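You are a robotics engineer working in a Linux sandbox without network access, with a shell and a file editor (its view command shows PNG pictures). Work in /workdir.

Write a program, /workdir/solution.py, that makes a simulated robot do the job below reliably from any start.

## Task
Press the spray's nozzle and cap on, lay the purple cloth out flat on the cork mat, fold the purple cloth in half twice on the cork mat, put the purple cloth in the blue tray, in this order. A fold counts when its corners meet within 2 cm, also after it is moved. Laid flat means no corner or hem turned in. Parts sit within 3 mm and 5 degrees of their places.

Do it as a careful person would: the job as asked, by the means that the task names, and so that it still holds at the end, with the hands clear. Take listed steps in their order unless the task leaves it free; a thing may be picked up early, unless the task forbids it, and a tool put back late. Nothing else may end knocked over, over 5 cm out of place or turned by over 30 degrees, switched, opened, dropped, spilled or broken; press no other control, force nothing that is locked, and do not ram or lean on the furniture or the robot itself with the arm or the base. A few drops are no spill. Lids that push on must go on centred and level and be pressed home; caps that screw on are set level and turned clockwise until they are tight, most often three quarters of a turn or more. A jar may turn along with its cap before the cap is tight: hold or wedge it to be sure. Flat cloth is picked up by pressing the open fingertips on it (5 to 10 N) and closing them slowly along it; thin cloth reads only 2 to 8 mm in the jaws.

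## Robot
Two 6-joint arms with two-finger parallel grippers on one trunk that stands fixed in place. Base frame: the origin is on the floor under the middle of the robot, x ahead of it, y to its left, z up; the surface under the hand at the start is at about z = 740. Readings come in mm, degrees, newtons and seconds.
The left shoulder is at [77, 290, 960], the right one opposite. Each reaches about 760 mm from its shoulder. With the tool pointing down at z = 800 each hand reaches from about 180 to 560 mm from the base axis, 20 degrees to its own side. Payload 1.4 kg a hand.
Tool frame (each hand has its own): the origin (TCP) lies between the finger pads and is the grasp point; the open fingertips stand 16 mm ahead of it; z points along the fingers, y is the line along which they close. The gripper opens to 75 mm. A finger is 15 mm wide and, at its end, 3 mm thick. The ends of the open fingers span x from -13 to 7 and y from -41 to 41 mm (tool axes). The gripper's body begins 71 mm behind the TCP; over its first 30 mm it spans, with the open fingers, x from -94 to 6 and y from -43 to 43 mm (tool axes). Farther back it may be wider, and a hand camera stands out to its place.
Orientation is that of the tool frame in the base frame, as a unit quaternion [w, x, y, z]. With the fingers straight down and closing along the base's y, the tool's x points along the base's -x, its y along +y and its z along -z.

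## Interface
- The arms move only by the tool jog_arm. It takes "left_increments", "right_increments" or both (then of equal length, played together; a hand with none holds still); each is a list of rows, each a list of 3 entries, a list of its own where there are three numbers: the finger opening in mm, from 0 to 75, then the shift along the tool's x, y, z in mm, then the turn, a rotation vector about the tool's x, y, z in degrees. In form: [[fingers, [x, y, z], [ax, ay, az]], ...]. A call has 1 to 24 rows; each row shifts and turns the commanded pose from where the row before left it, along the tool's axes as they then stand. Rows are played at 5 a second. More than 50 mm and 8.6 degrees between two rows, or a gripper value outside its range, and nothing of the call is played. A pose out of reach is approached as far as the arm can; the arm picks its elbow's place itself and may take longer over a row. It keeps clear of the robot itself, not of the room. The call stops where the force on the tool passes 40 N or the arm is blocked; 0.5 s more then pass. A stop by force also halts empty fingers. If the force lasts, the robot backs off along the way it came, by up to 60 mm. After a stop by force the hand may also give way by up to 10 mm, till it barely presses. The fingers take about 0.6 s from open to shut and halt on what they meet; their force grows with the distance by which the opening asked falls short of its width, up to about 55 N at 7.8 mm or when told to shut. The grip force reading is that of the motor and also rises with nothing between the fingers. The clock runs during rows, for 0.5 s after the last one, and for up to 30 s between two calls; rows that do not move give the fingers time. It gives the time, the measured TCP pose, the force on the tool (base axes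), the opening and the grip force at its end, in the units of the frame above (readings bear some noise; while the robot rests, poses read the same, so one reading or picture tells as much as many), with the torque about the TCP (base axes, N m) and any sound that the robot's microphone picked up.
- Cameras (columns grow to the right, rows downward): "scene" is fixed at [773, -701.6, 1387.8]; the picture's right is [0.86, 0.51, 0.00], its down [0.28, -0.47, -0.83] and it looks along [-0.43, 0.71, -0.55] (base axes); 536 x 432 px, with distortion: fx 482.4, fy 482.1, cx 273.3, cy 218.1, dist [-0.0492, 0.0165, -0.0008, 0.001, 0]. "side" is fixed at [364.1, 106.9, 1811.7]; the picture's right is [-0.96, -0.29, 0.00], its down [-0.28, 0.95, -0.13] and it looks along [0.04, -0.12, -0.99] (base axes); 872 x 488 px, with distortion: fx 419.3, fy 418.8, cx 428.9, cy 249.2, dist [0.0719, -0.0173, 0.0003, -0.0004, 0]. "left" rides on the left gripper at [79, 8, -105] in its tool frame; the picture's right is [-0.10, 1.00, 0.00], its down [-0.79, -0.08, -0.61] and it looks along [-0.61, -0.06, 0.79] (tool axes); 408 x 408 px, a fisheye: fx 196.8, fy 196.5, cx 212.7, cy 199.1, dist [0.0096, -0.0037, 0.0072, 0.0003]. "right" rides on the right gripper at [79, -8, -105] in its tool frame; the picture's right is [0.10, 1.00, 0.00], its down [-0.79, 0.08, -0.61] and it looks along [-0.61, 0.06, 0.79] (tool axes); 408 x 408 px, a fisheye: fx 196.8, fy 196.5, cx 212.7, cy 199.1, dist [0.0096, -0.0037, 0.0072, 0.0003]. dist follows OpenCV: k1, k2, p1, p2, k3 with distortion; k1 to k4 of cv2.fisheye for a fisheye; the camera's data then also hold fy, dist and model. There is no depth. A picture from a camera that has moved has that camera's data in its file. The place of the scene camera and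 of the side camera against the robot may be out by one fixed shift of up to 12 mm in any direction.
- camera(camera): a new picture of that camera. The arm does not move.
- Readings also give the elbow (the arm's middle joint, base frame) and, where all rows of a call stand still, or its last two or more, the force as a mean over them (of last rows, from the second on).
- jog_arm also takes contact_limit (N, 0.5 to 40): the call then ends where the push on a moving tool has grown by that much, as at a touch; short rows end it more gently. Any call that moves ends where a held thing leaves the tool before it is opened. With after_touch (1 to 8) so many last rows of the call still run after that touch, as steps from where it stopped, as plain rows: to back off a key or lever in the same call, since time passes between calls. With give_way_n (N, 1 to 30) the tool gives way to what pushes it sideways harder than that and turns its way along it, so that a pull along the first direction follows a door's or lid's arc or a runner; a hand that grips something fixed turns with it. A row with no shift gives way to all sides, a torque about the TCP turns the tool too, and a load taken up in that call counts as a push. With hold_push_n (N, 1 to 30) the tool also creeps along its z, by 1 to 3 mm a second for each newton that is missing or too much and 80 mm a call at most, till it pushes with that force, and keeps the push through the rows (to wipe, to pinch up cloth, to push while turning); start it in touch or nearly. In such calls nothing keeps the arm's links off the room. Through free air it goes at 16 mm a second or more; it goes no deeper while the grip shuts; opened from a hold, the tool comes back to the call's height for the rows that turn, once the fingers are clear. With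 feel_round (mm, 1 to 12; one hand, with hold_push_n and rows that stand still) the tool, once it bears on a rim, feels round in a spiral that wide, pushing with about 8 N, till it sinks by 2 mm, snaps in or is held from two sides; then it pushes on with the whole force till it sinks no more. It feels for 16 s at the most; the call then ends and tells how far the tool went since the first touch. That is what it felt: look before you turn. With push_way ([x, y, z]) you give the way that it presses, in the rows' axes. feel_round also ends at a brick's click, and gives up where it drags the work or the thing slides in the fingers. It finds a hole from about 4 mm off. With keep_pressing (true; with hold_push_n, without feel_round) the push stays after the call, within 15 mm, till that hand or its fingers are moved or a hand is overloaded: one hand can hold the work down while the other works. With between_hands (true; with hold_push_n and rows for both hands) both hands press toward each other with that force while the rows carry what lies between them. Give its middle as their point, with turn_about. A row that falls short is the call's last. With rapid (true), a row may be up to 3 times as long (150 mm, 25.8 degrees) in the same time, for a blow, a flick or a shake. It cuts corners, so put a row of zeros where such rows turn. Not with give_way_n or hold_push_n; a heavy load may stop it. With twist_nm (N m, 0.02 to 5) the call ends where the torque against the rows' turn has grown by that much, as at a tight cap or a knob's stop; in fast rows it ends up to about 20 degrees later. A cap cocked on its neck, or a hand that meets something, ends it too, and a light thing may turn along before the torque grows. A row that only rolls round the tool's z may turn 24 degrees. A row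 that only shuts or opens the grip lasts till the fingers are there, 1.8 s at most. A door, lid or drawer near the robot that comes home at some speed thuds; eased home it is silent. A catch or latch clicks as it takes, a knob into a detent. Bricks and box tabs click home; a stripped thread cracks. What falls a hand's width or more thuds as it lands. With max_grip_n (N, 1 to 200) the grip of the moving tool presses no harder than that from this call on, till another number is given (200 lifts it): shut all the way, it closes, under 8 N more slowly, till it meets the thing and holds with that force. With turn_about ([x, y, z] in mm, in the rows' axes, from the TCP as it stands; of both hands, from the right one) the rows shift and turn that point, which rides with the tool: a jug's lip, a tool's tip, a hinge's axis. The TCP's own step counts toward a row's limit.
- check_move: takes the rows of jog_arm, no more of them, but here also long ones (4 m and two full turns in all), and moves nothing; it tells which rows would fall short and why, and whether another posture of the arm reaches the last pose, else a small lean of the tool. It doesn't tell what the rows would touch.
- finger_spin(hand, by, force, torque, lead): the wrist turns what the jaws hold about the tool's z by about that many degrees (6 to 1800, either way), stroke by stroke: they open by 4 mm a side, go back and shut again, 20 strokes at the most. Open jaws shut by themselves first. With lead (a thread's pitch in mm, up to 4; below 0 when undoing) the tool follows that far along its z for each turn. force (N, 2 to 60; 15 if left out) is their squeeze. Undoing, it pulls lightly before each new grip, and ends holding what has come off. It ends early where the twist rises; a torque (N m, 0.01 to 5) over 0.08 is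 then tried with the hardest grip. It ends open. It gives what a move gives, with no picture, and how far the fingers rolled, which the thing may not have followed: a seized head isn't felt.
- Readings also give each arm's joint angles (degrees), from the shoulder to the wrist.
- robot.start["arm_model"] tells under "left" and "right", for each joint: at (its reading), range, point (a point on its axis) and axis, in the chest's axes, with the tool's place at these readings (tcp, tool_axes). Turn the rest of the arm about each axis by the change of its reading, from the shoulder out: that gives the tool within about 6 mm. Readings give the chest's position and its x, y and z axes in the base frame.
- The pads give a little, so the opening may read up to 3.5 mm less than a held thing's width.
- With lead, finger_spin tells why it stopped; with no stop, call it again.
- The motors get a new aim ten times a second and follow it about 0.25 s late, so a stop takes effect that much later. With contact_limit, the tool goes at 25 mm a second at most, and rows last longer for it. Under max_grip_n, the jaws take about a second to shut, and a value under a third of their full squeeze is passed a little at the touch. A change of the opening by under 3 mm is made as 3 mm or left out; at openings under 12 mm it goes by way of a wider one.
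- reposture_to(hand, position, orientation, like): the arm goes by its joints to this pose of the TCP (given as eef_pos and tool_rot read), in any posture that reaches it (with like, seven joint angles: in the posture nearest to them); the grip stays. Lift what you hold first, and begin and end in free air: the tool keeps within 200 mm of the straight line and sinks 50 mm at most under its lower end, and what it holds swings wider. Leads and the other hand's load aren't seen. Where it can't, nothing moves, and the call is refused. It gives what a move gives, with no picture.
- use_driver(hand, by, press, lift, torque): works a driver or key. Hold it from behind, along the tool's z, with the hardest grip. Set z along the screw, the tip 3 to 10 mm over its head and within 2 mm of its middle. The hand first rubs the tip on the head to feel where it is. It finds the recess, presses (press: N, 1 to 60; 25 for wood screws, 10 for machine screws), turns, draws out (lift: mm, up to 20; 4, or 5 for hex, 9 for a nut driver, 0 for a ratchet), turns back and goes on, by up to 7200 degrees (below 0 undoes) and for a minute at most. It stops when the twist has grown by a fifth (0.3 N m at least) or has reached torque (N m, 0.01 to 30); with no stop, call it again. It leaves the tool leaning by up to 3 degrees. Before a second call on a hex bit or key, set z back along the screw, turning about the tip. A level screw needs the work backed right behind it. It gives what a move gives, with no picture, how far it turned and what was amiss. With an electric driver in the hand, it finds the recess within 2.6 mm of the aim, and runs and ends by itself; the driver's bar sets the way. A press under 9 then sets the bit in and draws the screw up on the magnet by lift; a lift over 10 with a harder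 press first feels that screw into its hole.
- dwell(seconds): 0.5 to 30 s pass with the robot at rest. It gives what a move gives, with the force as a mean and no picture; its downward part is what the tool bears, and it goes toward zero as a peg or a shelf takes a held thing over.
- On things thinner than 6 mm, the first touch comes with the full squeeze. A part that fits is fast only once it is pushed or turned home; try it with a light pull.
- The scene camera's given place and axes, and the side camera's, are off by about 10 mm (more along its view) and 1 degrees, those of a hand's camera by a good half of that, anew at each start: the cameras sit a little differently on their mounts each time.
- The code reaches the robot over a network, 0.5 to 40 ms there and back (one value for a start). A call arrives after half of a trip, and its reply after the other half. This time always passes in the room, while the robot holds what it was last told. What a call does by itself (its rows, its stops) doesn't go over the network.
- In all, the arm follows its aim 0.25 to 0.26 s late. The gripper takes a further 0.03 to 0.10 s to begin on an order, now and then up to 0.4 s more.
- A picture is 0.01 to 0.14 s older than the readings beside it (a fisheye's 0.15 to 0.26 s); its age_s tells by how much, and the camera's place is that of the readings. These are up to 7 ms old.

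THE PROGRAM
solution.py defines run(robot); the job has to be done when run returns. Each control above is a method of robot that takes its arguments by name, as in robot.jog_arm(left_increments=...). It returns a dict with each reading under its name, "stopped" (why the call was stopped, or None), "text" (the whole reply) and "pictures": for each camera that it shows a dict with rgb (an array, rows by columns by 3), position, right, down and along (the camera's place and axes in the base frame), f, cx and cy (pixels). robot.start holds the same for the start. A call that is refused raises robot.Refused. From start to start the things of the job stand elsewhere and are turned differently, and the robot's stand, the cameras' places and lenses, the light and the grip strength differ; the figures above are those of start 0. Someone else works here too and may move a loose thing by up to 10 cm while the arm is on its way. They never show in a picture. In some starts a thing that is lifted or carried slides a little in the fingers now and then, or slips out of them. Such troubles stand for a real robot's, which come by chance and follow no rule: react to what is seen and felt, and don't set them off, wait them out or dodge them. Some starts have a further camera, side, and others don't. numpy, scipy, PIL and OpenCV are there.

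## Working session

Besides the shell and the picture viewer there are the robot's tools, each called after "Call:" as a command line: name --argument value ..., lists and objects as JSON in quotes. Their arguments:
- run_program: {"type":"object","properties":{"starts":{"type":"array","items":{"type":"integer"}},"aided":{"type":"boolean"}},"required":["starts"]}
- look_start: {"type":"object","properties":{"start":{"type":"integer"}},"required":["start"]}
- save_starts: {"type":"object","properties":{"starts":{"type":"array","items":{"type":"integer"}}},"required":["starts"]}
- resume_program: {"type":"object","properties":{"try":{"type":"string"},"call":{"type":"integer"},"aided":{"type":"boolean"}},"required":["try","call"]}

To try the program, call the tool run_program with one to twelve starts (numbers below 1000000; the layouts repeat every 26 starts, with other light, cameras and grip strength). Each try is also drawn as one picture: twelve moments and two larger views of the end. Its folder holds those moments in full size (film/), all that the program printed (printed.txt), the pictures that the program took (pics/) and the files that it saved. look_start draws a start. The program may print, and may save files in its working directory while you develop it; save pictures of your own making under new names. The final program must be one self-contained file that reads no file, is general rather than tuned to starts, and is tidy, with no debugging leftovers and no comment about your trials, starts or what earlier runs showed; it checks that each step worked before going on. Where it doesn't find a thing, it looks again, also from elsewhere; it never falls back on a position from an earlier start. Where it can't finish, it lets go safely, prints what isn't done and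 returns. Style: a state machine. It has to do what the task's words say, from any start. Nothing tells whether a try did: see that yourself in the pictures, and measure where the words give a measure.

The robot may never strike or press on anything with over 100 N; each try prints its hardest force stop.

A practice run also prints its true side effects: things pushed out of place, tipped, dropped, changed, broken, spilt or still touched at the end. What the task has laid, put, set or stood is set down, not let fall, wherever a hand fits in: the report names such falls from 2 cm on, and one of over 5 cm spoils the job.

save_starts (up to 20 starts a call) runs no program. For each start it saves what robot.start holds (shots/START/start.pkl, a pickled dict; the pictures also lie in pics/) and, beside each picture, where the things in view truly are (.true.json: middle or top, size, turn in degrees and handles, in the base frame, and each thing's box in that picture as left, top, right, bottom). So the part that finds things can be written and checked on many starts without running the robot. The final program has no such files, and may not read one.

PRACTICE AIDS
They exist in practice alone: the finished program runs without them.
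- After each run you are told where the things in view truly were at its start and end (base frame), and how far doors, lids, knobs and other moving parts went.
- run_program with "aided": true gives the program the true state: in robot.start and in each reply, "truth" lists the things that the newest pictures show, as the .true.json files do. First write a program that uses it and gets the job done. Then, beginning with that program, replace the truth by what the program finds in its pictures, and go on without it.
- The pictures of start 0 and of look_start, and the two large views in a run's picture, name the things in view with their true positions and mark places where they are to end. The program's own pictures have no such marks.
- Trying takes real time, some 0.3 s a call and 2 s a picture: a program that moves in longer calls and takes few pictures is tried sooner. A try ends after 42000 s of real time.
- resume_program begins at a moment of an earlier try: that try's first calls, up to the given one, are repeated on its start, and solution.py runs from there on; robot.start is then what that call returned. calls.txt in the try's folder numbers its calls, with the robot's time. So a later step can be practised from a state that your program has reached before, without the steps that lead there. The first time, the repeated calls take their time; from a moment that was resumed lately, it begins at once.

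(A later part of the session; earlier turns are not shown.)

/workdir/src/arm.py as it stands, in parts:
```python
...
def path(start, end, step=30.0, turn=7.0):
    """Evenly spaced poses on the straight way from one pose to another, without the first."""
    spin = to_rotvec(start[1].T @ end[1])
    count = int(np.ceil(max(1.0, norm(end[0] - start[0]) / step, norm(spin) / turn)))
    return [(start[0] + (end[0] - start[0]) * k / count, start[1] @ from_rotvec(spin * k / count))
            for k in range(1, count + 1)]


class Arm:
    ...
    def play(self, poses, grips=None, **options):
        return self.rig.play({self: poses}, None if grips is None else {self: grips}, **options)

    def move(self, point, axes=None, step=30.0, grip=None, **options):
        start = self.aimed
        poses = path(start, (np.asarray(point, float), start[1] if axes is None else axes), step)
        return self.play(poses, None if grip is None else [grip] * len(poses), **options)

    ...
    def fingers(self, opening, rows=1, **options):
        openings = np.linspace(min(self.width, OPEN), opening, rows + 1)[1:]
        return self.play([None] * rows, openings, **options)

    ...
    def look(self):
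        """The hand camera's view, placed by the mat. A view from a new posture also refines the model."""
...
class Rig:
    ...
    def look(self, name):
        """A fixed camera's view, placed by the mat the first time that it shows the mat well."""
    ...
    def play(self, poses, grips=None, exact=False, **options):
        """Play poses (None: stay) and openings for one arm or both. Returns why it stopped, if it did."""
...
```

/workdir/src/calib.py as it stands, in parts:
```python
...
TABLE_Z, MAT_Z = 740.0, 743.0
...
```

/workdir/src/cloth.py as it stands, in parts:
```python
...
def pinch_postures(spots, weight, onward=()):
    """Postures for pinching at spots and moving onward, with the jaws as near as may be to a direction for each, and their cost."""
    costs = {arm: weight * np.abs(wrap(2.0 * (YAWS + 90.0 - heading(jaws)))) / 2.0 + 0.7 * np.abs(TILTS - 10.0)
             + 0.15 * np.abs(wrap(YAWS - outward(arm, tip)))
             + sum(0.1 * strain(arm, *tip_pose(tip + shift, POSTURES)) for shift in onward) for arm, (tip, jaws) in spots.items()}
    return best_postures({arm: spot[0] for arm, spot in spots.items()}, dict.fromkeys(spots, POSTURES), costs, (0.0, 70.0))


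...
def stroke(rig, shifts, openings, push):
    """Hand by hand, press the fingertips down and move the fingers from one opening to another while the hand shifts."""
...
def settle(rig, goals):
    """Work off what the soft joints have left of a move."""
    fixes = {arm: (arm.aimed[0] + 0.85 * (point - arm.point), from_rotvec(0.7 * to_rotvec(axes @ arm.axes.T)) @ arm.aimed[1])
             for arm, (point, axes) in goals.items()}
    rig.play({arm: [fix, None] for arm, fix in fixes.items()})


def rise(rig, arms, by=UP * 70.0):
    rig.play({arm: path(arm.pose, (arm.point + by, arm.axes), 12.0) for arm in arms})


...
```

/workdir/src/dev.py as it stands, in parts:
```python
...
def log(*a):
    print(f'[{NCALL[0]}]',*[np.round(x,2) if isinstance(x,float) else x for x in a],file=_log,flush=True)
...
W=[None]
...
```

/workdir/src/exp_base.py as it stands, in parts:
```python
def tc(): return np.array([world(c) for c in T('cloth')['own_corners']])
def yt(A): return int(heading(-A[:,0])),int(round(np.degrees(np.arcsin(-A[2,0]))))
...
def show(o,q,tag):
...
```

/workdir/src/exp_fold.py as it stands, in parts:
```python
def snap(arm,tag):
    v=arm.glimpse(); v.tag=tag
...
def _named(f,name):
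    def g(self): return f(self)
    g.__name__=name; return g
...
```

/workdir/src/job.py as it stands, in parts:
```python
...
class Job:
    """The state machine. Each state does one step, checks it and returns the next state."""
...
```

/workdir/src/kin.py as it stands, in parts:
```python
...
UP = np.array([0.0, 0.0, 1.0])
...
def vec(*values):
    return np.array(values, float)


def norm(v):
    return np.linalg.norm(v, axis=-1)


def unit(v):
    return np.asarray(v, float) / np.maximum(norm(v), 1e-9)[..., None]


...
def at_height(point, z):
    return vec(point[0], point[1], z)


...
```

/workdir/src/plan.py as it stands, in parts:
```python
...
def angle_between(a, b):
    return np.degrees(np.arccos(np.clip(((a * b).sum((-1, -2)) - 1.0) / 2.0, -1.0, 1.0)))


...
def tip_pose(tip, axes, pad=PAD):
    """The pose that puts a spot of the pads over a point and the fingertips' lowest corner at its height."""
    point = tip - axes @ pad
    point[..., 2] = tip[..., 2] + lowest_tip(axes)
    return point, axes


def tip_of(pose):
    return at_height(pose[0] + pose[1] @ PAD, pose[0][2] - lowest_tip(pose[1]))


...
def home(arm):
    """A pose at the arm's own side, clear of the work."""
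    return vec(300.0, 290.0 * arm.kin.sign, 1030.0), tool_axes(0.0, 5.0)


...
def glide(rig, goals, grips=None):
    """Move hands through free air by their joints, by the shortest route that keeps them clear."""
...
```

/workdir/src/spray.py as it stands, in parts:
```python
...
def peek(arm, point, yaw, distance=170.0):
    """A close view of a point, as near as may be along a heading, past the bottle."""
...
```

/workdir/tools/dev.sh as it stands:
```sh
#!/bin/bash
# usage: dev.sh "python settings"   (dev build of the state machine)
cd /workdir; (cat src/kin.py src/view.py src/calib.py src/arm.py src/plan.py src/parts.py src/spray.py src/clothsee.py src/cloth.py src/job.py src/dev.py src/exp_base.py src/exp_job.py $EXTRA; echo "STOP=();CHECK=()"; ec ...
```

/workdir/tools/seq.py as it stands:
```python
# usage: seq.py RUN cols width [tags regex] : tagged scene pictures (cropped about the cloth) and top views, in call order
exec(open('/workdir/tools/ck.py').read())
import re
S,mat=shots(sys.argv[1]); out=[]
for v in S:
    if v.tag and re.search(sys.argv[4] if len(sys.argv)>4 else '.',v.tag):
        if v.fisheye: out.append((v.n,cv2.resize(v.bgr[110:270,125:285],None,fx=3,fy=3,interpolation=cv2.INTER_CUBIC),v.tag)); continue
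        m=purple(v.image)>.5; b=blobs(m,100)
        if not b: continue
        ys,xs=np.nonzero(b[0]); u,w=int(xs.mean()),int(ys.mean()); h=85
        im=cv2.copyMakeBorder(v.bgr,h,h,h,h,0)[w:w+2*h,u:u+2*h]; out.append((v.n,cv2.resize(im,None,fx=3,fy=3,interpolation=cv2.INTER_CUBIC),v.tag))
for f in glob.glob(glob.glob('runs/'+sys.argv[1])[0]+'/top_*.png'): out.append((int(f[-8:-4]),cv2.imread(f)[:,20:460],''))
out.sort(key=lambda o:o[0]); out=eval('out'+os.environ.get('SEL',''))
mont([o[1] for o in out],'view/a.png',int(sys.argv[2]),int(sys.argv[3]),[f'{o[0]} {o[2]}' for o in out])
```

View /workdir/view/a.png

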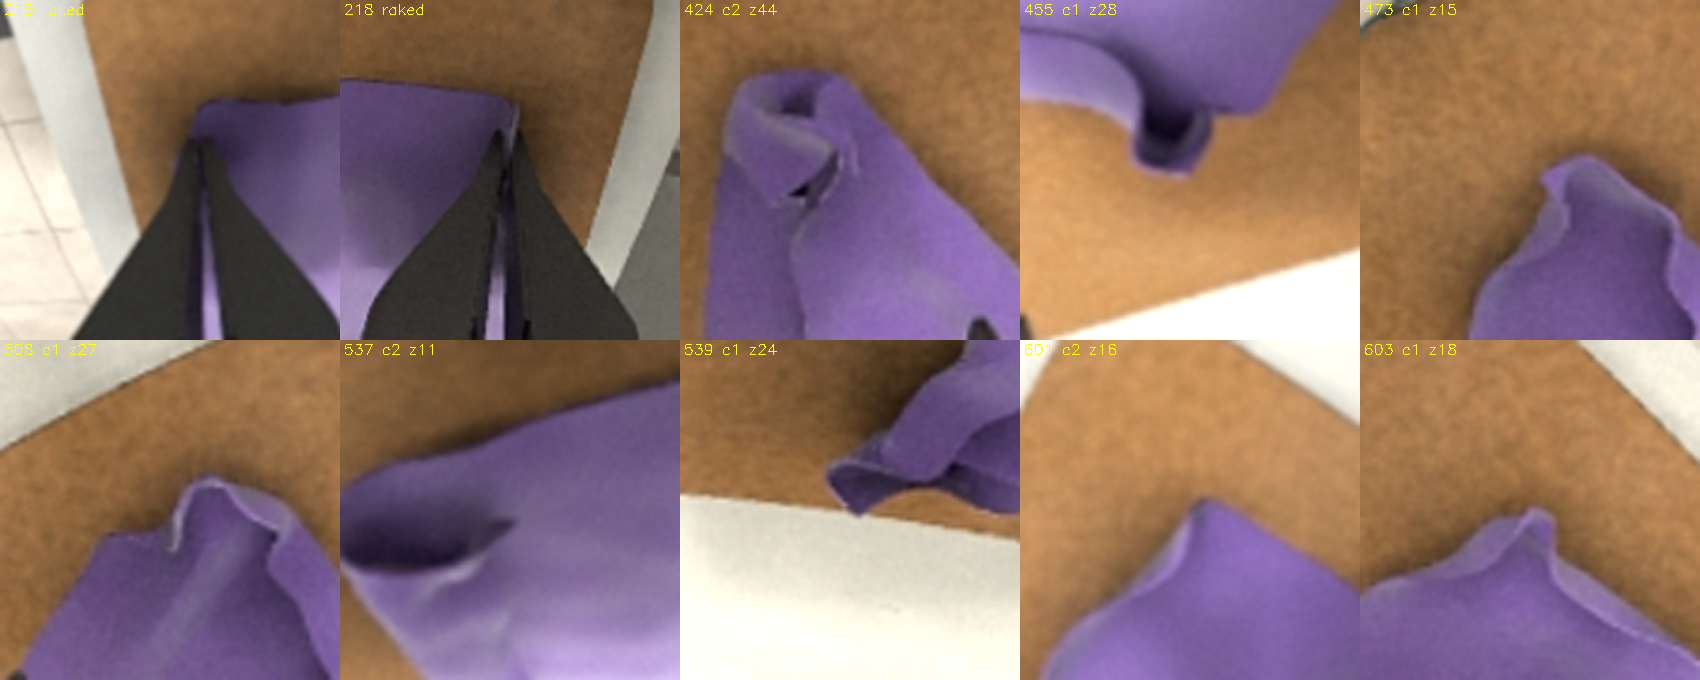

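```bash
cd /workdir
cat > src/exp_prim.py <<'E'
def cs(tag):
    W[0].rig.look('scene').tag=tag; C=tc(); log('   ',tag,(C-[0,0,743]).round().astype(int).tolist()); return C
def goto(arm,tip,A,opening,h=12.):
    rig=arm.rig
    if norm(tip_of(arm.pose)-tip)>100 or angle_between(arm.axes,A)>20: glide(rig,{a:tip_pose(tip+UP*90,A) if a is arm else home(a) for a in rig.arms})
    g=tip_pose(tip-5*at_height(A[:,2],0)+UP*h,A); arm.play(path(arm.aimed,g,15.)+[None],[opening]); settle(rig,{arm:g})
def nudge(arm,tip,by,push):
    P,c=pinch_postures({arm:(tip,by)},0.); goto(arm,tip,P[arm],4.,16.)
    stroke(arm.rig,{arm:by},(4.,4.),push); log('   nudge',by,(tip_of(arm.pose)-tip).round(1),arm.force); rise(arm.rig,[arm],UP*40)
def cpinch(arm,corner,inward,depth,opening,shut,push=6.,lift=50.,jaws=None,un=True):
    rig=arm.rig; tip=at_height(corner+inward*depth,MAT_Z); jaws=np.cross(UP,inward) if jaws is None else jaws
    P,c=pinch_postures({arm:(tip,jaws)},2.); goto(arm,tip,P[arm],opening,16.)
    stroke(rig,{arm:np.zeros(3)},(opening,shut),push); log('   cpinch',yt(P[arm]),'w',arm.width,'F',rig.reply[arm.side+'_grip_force'],(tip_of(arm.pose)-tip).round(1)); snap(arm,'pinched')
    p=arm.aimed; arm.move(p[0]+UP*lift,step=12.); cs('up'); snap(arm,'up'); arm.move(p[0]+UP*5,step=12.)
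    if un: stroke(rig,{arm:np.zeros(3)},(shut,opening),3.)
    else: arm.fingers(opening,4)
    rise(rig,[arm],UP*60); cs('down'); snap(arm,'down')
def x_prim(job):
    rig=job.rig; L,R=rig.arms; C=cs('start')
    for yaw in (-120.,-60.):
        v=peek(L,C[1]+[-15,-15,0],yaw,130.); v.tag='peek'
    nudge(L,at_height(C[0]+[-22,-22,0],MAT_Z+3),vec(0.,14.,0.),2.); C=cs('nudged')
    nudge(L,at_height(C[0]+[-22,-22,0],MAT_Z+3),vec(-15.,0.,0.),2.); C=cs('nudged')
    nudge(L,at_height(C[0]+[-22,-22,0],MAT_Z+3),vec(15.,0.,0.),2.); C=cs('nudged')
    cpinch(L,(C[0]+C[1])/2,unit(vec(-1,-1,0)),26.,44.,3.,un=False); C=tc()
    cpinch(R,(C[2]+C[3])/2,unit(vec(-1,1,0)),20.,64.,3.,un=False)
Job.fold_second=_named(x_prim,'fold_second')
E
cat > tools/show.sh <<'E'
#!/bin/bash
# usage: show.sh RUN [maxlines]
for d in /workdir/runs/$1*; do cut -c1-${W:-170} $d/dev.txt | sed 's/np.float64//g; s/  */ /g; s/, /,/g' | grep -Ev "${V:-hover|STATE|QUAD|CHECKP}" | head -${2:-40}; done
E
chmod +x tools/show.sh; EXTRA="src/exp_fold.py src/exp_prim.py" tools/dev.sh "NOSPRAY=1;SPY=1;TMAX=360"
```

```text
(no output)
```

Call:
resume_program --try "027_start4" --call 236 --aided true

```text
start 4: the program ran to its end; ended at 434 s after 60 calls; force stops 0; side effects: none; picture: runs/029_start4/film.png
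truly, at the start (base frame, mm): screen spray bottle middle [515.0, -283.0, 797.0], turned 98.0 degrees; black spray nozzle middle [438.0, -335.0, 748.0], turned 107.0 degrees; teal spray cap middle [590.0, -305.0, 753.0], turned -175.0 degrees; purple cloth middle [493.0, 298.0, 759.0], its own corners [[562.0, 332.0, 746.0], [539.0, 253.0, 741.0], [437.0, 276.0, 741.0], [420.0, 395.0, 741.0]], 26% lying open; cork mat top [538.0, -70.0, 743.0], turned -90.0 degrees; blue tray top [733.0, 260.0, 744.0], turned -90.0 degrees
truly, at the end (base frame, mm): screen spray bottle middle [515.0, -283.0, 797.0], turned 98.0 degrees; black spray nozzle middle [438.0, -335.0, 748.0], turned 107.0 degrees; teal spray cap middle [590.0, -305.0, 753.0], turned -175.0 degrees; purple cloth middle [478.0, -66.0, 749.0], its own corners [[554.0, 57.0, 758.0], [549.0, 80.0, 744.0], [511.0, -196.0, 750.0], [532.0, -196.0, 771.0]], 44% lying open; cork mat top [538.0, -70.0, 743.0], turned -90.0 degrees; blue tray top [733.0, 260.0, 744.0], turned -90.0 degrees; new display middle [491.0, -456.0, 755.0], turned -90.0 degrees; small parts board middle [563.0, -456.0, 746.0], turned -90.0 degrees; cracked display middle [558.0, -607.0, 775.0], turned -90.0 degrees
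```

```bash
cd /workdir; tools/show.sh 029; tools/py tools/seq.py 029_start4 5 330 'peek|pinched|up|down'
```

```text
[242] start [[532,91,10],[535,105,1],[498,-183,1],[522,-194,19]]
[252] nudge [ 0. 14. 0.] [-2.4 10.6 -0.3] [ 2. -3.4 3.3]
[254] nudged [[532,94,6],[535,108,1],[498,-183,1],[522,-194,19]]
[257] nudge [-15. 0. 0.] [-9.7 3.2 -0.2] [3. 0.6 2.2]
[259] nudged [[530,94,6],[535,107,2],[498,-183,1],[522,-194,19]]
[262] nudge [15. 0. 0.] [14.6 -0.9 -0. ] [-2.5 1.8 1.2]
[264] nudged [[532,94,6],[535,108,1],[498,-183,1],[522,-194,19]]
[268] STOP jog_arm stopped in row 16 (left hand): the held thing left the tool; the commanded pose is now the measured one
[268] cpinch (44,25) w 3.6 F 0.6 [ 3. -1.1 2.5]
[272] up [[533,95,67],[538,109,3],[498,-171,1],[530,-182,15]]
[278] down [[531,101,22],[539,110,3],[498,-171,1],[531,-179,16]]
[284] cpinch (-45,20) w 4.8 F 12.9 [4. 1.2 1.4]
[288] up [[551,73,15],[545,97,1],[508,-166,45],[515,-170,76]]
[294] down [[551,72,15],[546,95,1],[507,-181,7],[528,-181,28]]
[296] END {'finding the mat': 1,'laying the cloth flat': 6}
```

```bash
cd /workdir && wc -l src/*.py && ls
```

```text
   188 src/arm.py
    42 src/arm0.py
   223 src/calib.py
   332 src/cloth.py
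   133 src/clothsee.py
    96 src/dev.py
    14 src/dev0.py
    49 src/exp_base.py
    42 src/exp_fold.py
    28 src/exp_job.py
    47 src/exp_mount.py
    27 src/exp_prim.py
     7 src/exp_spray.py
   235 src/job.py
   138 src/kin.py
   182 src/parts.py
   156 src/plan.py
   247 src/spray.py
    70 src/view.py
  2256 total
__pycache__
pics
runs
shots
solution.py
src
start0
tools
view
```

```bash
cd /workdir && cat src/cloth.py
```

```text
# ---------------------------------------------------------------- handling the cloth

EMPTY, GRIP = 0.8, 200.0


def survey(rig):
    """The cloth's outline, seen from above by both hands' cameras, which follow it if it lies off the mat's middle."""
    centre, aside = rig.mat.centre, 0.0
    plan = TopMap(centre - [260.0, 400.0, 0.0], centre + [340.0, 520.0, 0.0])
    for further in (150.0, -70.0, None):
        poses = {arm: (vec(min(centre[0] - 90.0, 410.0), centre[1] + arm.kin.sign * 150.0 + aside, 1010.0),
                       tool_axes(aside / 6.0 - arm.kin.sign * 25.0, 22.0)) for arm in rig.arms}
        glide(rig, poses, {arm: [OPEN] for arm in rig.arms})
        views = [arm.look() for arm in rig.arms]
        round_brush = cv2.getStructuringElement(cv2.MORPH_ELLIPSE, (9, 9))
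        patches = blobs(cv2.morphologyEx(cloth_map(views, plan).astype(np.uint8), cv2.MORPH_CLOSE, round_brush), 4000)
        if patches:
            found = Outline(patches[0], plan)
            further = np.clip(found.centre[1] - centre[1], -70.0, 150.0)
            if abs(further - aside) < 120.0:
                found.views, found.plan, found.mask = views, plan, patches[0]
                return found
        if further is None:
            break
        aside = further
    raise Failed("the cloth is not to be seen")


def pinch_postures(spots, weight, onward=()):
    """Postures for pinching at spots and moving onward, with the jaws as near as may be to a direction for each, and their cost."""
    costs = {arm: weight * np.abs(wrap(2.0 * (YAWS + 90.0 - heading(jaws)))) / 2.0 + 0.7 * np.abs(TILTS - 10.0)
             + 0.15 * np.abs(wrap(YAWS - outward(arm, tip)))
             + sum(0.1 * strain(arm, *tip_pose(tip + shift, POSTURES)) for shift in onward) for arm, (tip, jaws) in spots.items()}
    return best_postures({arm: spot[0] for arm, spot in spots.items()}, dict.fromkeys(spots, POSTURES), costs, (0.0, 70.0))


def hover(rig, seen, tips, postures):
    """Bring the hands over spots of the cloth and check that it still lies as it was seen. Returns the hands' views."""
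    goals = {arm: tip_pose(tips[arm] + UP * 115.0, postures[arm]) if arm in tips else home(arm) for arm in rig.arms}
    glide(rig, goals)
    rig.play({arm: path(arm.aimed, tip_pose(tips[arm] + UP * 70.0, postures[arm])) for arm in tips})
    views = {}
    for arm, tip in tips.items():
        view = views[arm] = arm.look()
        view.origin, view.axes = arm.model.camera(arm.q)
        near = (norm(seen.plan.xy - tip[:2]) < 70.0) & (ndimage.distance_transform_edt(seen.mask) > 8.0)
        missing = np.mean(seen.plan.of(view, bare(view.image), MAT_Z + 2.0)[near] > 0.5)
        log('   hover', arm.side, yt(postures[arm]), round(float(missing), 2))
        if missing > 0.15:
            raise Failed("the cloth is not where it was seen")
    return views


def stroke(rig, shifts, openings, push):
    """Hand by hand, press the fingertips down and move the fingers from one opening to another while the hand shifts."""
    wait, rows = 9, 7
    grips = [openings[0]] * wait + list(np.linspace(*openings, rows + 1)[1:])
    for arm, shift in shifts.items():
        poses = [None] * wait + [(arm.aimed[0] + shift * k / rows, arm.aimed[1]) for k in range(1, rows + 1)] + [None]
        arm.play(poses, grips, hold_push_n=push, push_way=(arm.axes.T @ -UP).tolist(), max_grip_n=GRIP)


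def pinch(rig, tips, postures, opening, push=6.0, shifts=None):
    """Pinch the cloth up at spots, with all hands at once."""
    goals = {arm: tip_pose(tips[arm] - 7.0 * at_height(postures[arm][:, 2], 0.0) + UP * 12.0, postures[arm]) for arm in tips}
    rig.play({arm: path(arm.aimed, goals[arm], 15.0) + [None] for arm in tips}, dict.fromkeys(tips, [opening]))
    settle(rig, goals)
    stroke(rig, shifts or dict.fromkeys(tips, np.zeros(3)), (opening, 0.0), push)
    log('   pinch', [(arm.side[0], (tip_of(arm.pose) - tips[arm]).round(1).tolist(), arm.width, arm.force[2]) for arm in tips])


def settle(rig, goals):
    """Work off what the soft joints have left of a move."""
    fixes = {arm: (arm.aimed[0] + 0.85 * (point - arm.point), from_rotvec(0.7 * to_rotvec(axes @ arm.axes.T)) @ arm.aimed[1])
             for arm, (point, axes) in goals.items()}
    rig.play({arm: [fix, None] for arm, fix in fixes.items()})


def rise(rig, arms, by=UP * 70.0):
    rig.play({arm: path(arm.pose, (arm.point + by, arm.axes), 12.0) for arm in arms})


def release(rig, arms, opening=40.0):
    rig.play(dict.fromkeys(arms, [None] * 4), dict.fromkeys(arms, np.linspace(0.0, opening, 5)[1:]))
    rise(rig, arms)


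def holding(rig):
    return [arm for arm in rig.arms if arm.grip == 0.0 and arm.width > EMPTY]


def waypoints(stages, step=60.0):
    """Points at most a step apart on the straight ways between stages, without the first."""
    points = []
    for a, b in zip(stages, stages[1:]):
        count = int(np.ceil(max(np.abs(b - a).max(), 1.0) / step))
        points += [a + (b - a) * k / count for k in range(1, count + 1)]
    return points


def carry(rig, ways, wishes, step=22.0):
    """Lead the cloth along ways, and check that it stays in the hands."""
    poses, cost = plan_carry({arm: arm.aimed for arm in ways}, ways, wishes, step)
    if cost > 1000.0:
        raise Failed("the hands cannot follow the way that the cloth has to go")
    stopped = rig.play(poses)
    if stopped or set(holding(rig)) != set(ways):
        raise Failed(f"the cloth was not carried all the way ({stopped or 'it left the fingers'})")


def work_place(rig):
    """Where the flat cloth's middle is to lie: all on the mat, and as handy as may be."""
    return rig.mat.centre + np.clip(vec(450.0, 0.0, MAT_Z) - rig.mat.centre, -12.0, 12.0)


def drape(rig, arm):
    """Let the cloth hang from one hand and draw it across the mat, so that its lowest corner trails."""
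    tip, side = tip_of(arm.aimed), arm.kin.sign
    middle = vec(min(rig.mat.centre[0], 470.0), *rig.mat.centre[1:])
    way = waypoints([tip, at_height(tip, max(tip[2], MAT_Z + 120.0)), middle + vec(0.0, side * 290.0, 340.0),
                     middle + vec(0.0, side * -50.0, 40.0), middle + vec(0.0, side * -130.0, 16.0)])
    carry(rig, {arm: way}, {arm: [tool_axes(side * -45.0, 15.0)] * len(way)}, 26.0)
    release(rig, [arm])


def fetch(rig, seen, corners):
    """Take the first of some corners that a hand reaches well, and drape the cloth from it."""
    options = []
    for rank, corner in enumerate(corners):
        tip = corner.point + unit(corner.inward + unit(seen.centre - corner.point)) * 24.0
        for arm in rig.arms:
            postures, cost = pinch_postures({arm: (tip, np.cross(UP, corner.inward))}, 0.3)
            options.append((cost + 40.0 * rank + 60.0 * (arm is rig.right), arm, tip, postures))
    cost, arm, tip, postures = min(options, key=lambda option: option[0])
    if cost > 1000.0:
        raise Failed("the cloth is out of reach")
    hover(rig, seen, {arm: tip}, postures)
    pinch(rig, {arm: tip}, postures, 52.0)
    if not holding(rig):
        raise Failed("the fingers did not get the cloth")
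    drape(rig, arm)


class Span:
    """Both hands holding the cloth. A stage is the middle between them, their line's turn from the y axis and their distance."""

    def __init__(self, rig):
        self.rig = rig
        self.first = self.stage()
        self.axes = {arm: rot(2, -self.first[3]) @ arm.axes for arm in rig.arms}

    def stage(self):
        left, right = (tip_of(arm.aimed) for arm in self.rig.arms)
        return np.r_[(left + right) / 2.0, wrap(heading(left - right) - 90.0), norm((left - right)[:2])]

    def go(self, stages, step=22.0, lean=0.0):
        """Go through stages, leaning the hands about their line by the end."""
        scale = vec(1.0, 1.0, 1.0, 3.0, 1.0)
        way = [stage / scale for stage in waypoints([stage * scale for stage in [self.stage()] + stages])]
        leans = np.linspace(0.0, lean, len(way) + 1)[1:]
        ways = {arm: [w[:3] + arm.kin.sign * w[4] / 2.0 * along(90.0 + w[3]) for w in way] for arm in self.axes}
        wishes = {arm: [rot(2, w[3]) @ rot(1, -more) @ axes for w, more in zip(way, leans)] for arm, axes in self.axes.items()}
        carry(self.rig, ways, wishes, step)

    def tension(self):
        left, right = self.rig.arms
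        return float((right.force - left.force) @ unit(left.point - right.point)) / 2.0

    def stretch(self, most):
        """Draw the hands apart till the cloth is taut. Returns their distance."""
        stage, slack = self.stage(), None
        for _ in range(20):
            if stage[4] > most:
                break
            step = 4.0 if slack is not None and self.tension() > slack + 1.0 else 8.0
            out = along(90.0 + stage[3]) * step / 2.0
            self.rig.play({arm: [(arm.aimed[0] + arm.kin.sign * out, arm.aimed[1]), None, None] for arm in self.axes}, exact=True)
            stage = self.stage()

            slack = min(self.tension(), 1.5) if slack is None else slack
            if self.tension() > slack + 2.5:
                break
        return stage[4] - 3.0


def hem_cost(seen, first, second):
    """How little the outline from one corner to another looks like a whole hem with clean corners."""
    chord = second.point - first.point
    stretch = seen.stretch(first.index, first.index + (second.index - first.index) % len(seen.points))
    bend = np.abs(np.cross(stretch - first.point, unit(chord))[:, 2]).max()
    length = 0.5 * max(SIDE - 6.0 - norm(chord), 0.0) + 1.5 * max(norm(chord) - SIDE - 6.0, 0.0)
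    return length + 0.6 * bend + sum(0.3 * max(90.0 - c.angle, 0.0) + 0.6 * max(c.angle - 92.0, 0.0) for c in (first, second))


def choose_grips(rig, seen, last):
    """The two corners to spread the cloth from, other than those held last: spots and postures for the hands."""
    pairs = [(hem_cost(seen, a, b) + 60.0 * all(any(norm((c.point - p)[:2]) < 65.0 for p in last) for c in (a, b)), a, b)
             for a in seen.corners for b in seen.corners if norm(a.point - b.point) > 150.0]
    options = []
    for unlike, *pair in sorted(pairs, key=lambda pair: pair[0])[:5]:
        for corners in (pair, pair[::-1]):
            turn = abs(wrap(heading(corners[0].point - corners[1].point) - 90.0))
            if turn < 115.0:
                spots = {arm: (c.point + c.inward * 26.0, np.cross(UP, c.inward)) for arm, c in zip(rig.arms, corners)}
                postures, cost = pinch_postures(spots, 0.3)
                options.append((unlike + 0.05 * (cost + turn) + 1000.0 * (cost > 1000.0), unlike,
                                {arm: spot[0] for arm, spot in spots.items()}, postures))
    cost, *best = min(options, key=lambda option: option[0], default=[1000.0])
    return best if cost < 1000.0 else None


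def spread(rig, seen, tips, postures, opening=44.0):
    """Hang the cloth taut between both hands and lay it on the mat, the held edge leading. Returns where that edge ends."""
    def gathered(arm, axes, line):
        return 0.5 * opening * abs(axes[:, 1] @ line) * line

    hover(rig, seen, tips, postures)
    line = unit(tips[rig.left] - tips[rig.right])
    pinch(rig, tips, postures, opening, 6.0, {arm: -arm.kin.sign * gathered(arm, postures[arm], line) for arm in tips})
    if len(holding(rig)) < 2:
        release(rig, rig.arms, opening)
        raise Failed("the fingers did not get the cloth")
    span, place = Span(rig), work_place(rig)
    first = span.first
    way = -np.sign((seen.centre - first[:3]) @ along(first[3]))
    end = place[0] + way * 112.0
    start = np.clip(end - way * 390.0, 240.0, 710.0)

    def stage(x, z):
        return vec(x, place[1], MAT_Z + z, 0.0, width)

    width = first[4]
    span.go([first + vec(0.0, 0.0, 110.0, 0.0, 0.0), stage(np.clip(first[0], 380.0, 500.0), 320.0)], 30.0)
    width = span.stretch(330.0)
    span.go([stage(start, 315.0)], 30.0)
    spy('hang')
    level = max(abs(end - start) - 275.0, 71.0)
    span.go([stage(start + way * 70.0, 240.0), stage(start + way * level, 240.0), stage(end - way * 35.0, 30.0), stage(end, 14.0)])
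    level_postures, cost = best_postures({arm: tip_of(arm.aimed) for arm in tips}, dict.fromkeys(tips, POSTURES),
                                         {arm: angle_between(POSTURES, span.axes[arm]) + angle_between(POSTURES, arm.axes) for arm in tips})
    log('   laid', way, first[3], first[4], width, [(yt(span.axes[a]), yt(level_postures[a])) for a in tips])
    rig.play({arm: path(arm.aimed, tip_pose(tip_of(arm.aimed), level_postures[arm])) for arm in tips})
    spy('laid')
    shifts = {arm: arm.kin.sign * gathered(arm, arm.axes, along(90.0)) + way * gathered(arm, arm.axes, along(0.0)) for arm in tips}
    stroke(rig, shifts, (0.0, opening), 4.0)
    ends = [tip_of(arm.pose) for arm in tips]
    rise(rig, rig.arms)
    return ends


def pinch_crease(rig, seen, tips, way, opening, push, onward):
    """Pinch the cloth half way between its two ends along a way, and measure that the halves are of equal length."""
    def excess(arm, view, point):
        inward = unit(seen.centre - tips[arm]) * 20.0 if len(tips) == 2 else np.cross(UP, way) * 80.0
        point = at_height(point - (len(tips) == 1) * inward / 2.0, MAT_Z + 2.0 * (3 - len(tips)))
        ahead, behind = (reach_of(view, point, side * way, inward, (60.0, 200.0)) for side in (1.0, -1.0))
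        log('      halves', arm.side, ahead, behind)
        return ahead - behind

    postures, cost = pinch_postures({arm: (tip, way) for arm, tip in tips.items()}, 3.0, onward)
    if cost > 1000.0:
        raise Failed("the cloth's middle is out of reach")
    postures = {arm: rot(2, wrap(2.0 * (heading(way) - heading(axes[:, 1]))) / 2.0) @ axes for arm, axes in postures.items()}
    views = hover(rig, seen, tips, postures)
    tips = {arm: tip + way * np.clip(excess(arm, views[arm], tip) / 2.0, -8.0, 8.0) + way * OFF(arm, len(tips)) for arm, tip in tips.items()}
    for _ in range(1):
        pinch(rig, tips, postures, opening, push)
        errors = {arm: excess(arm, arm.glimpse(), tip_of(arm.pose)) for arm in tips}
        log('   crease', [round(e, 1) for e in errors.values()])
    if len(holding(rig)) < len(tips):
        release(rig, list(tips), opening)
        raise Failed("the fingers did not get the cloth")


def fold(rig, arms, way, end, lean):
    """Lift the pinched crease till both halves hang, and lay them one on the other with the crease leading along a way to an end."""
    tips = {arm: tip_of(arm.aimed) for arm in arms}
    middle = np.mean(list(tips.values()), axis=0)
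    across = unit(arms[0].axes[:, 1] * [1.0, 1.0, 0.0]) if len(arms) == 1 else np.cross(UP, unit(tips[arms[0]] - tips[arms[1]]))
    turn = wrap(2.0 * (heading(way) - heading(across))) / 2.0
    stages = [(at_height(middle, MAT_Z + 70.0), 0.0, 0.0), (at_height(middle, MAT_Z + 145.0), 0.0, 0.0)]
    lay = [(end - way * back + UP * height, turn, lean * share) for back, height, share in
           ((180.0, 143.0, 0.0), (135.0, 105.0, 0.3), (90.0, 85.0, 0.6), (55.0, 52.0, 0.9), (22.0, 22.0, 1.0), (0.0, 11.0, 1.0))]
    axes = {arm: arm.aimed[1] for arm in arms}
    for part in (stages + lay[:1], lay[1:]):
        ways = {arm: [point + rot(2, turn) @ at_height(tips[arm] - middle, 0.0) for point, turn, _ in part] for arm in arms}
        wishes = {arm: [from_rotvec(np.cross(UP, way) * more) @ rot(2, turn) @ axes[arm] for _, turn, more in part] for arm in arms}
        carry(rig, ways, wishes, 14.0)
        rig.play({arms[0]: [None] * 3})
        spy('fold')
    rig.play(dict.fromkeys(arms, [None] * 3), dict.fromkeys(arms, [8.0, 16.0, 24.0]))
    rise(rig, arms, UP * 55.0 + way * 25.0)


def find_tray(rig):
    """Place the tray by the left hand's camera and the fixed ones, from as many places as it takes."""
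    arm = rig.left
    views = [view for view in map(rig.look, rig.fixed) if view.placed]
    for x, y, yaw in ((0.0, 260.0, 15.0), (-60.0, 300.0, 0.0), (20.0, 150.0, 40.0)):
        glide(rig, {arm: (vec(min(rig.mat.centre[0], 500.0) + x, rig.mat.centre[1] + y, 1000.0), tool_axes(yaw, 35.0)), rig.right: home(rig.right)})
        views.append(arm.look())
        tray = Tray.find(views[-1:], rig.mat) or Tray.find(views, rig.mat)
        if tray is not None:
            return tray
    raise Failed("the tray is not to be seen")


def stow(rig, seen, tip, way, opening, push):
    """Pinch the folded cloth beside its last crease, which faces a way, and lay it in the tray with that crease toward the robot."""
    arm = rig.left
    postures, cost = pinch_postures({arm: (tip, way)}, 3.0)
    if cost > 1000.0:
        raise Failed("the folded cloth is out of reach")
    hover(rig, seen, {arm: tip}, postures)
    pinch(rig, {arm: tip}, postures, opening, push)
    axes = rot(2, 180.0 - heading(way)) @ arm.aimed[1]
    carry(rig, {arm: [tip + UP * 70.0, tip + UP * 160.0]}, {arm: [arm.aimed[1]] * 2}, 14.0)
    spy('lifted')
    inward = -rig.tray.axes[:, 0]
    turn = rot(2, heading(-inward))
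    stages = [(-60.0, 170.0), (75.0, 165.0), (70.0, 125.0), (45.0, 100.0), (5.0, 65.0), (-30.0, 32.0), (-52.0, 14.0)]
    ways = [rig.tray.centre - inward * out + UP * height for out, height in stages]
    wishes = [turn @ rot(1, -np.clip((norm((point - arm.kin.base)[:2]) - 500.0) / 3.5, 20.0, 68.0)) @ axes for point in ways]
    carry(rig, {arm: ways[:2]}, {arm: wishes[:2]}, 20.0)
    arm.play([None] * 4)
    spy('over')
    carry(rig, {arm: ways[2:]}, {arm: wishes[2:]}, 14.0)
    arm.play([None] * 3, [8.0, 16.0, 24.0])
    spy('laid')
    rise(rig, [arm], UP * 60.0 + inward * 20.0)
```

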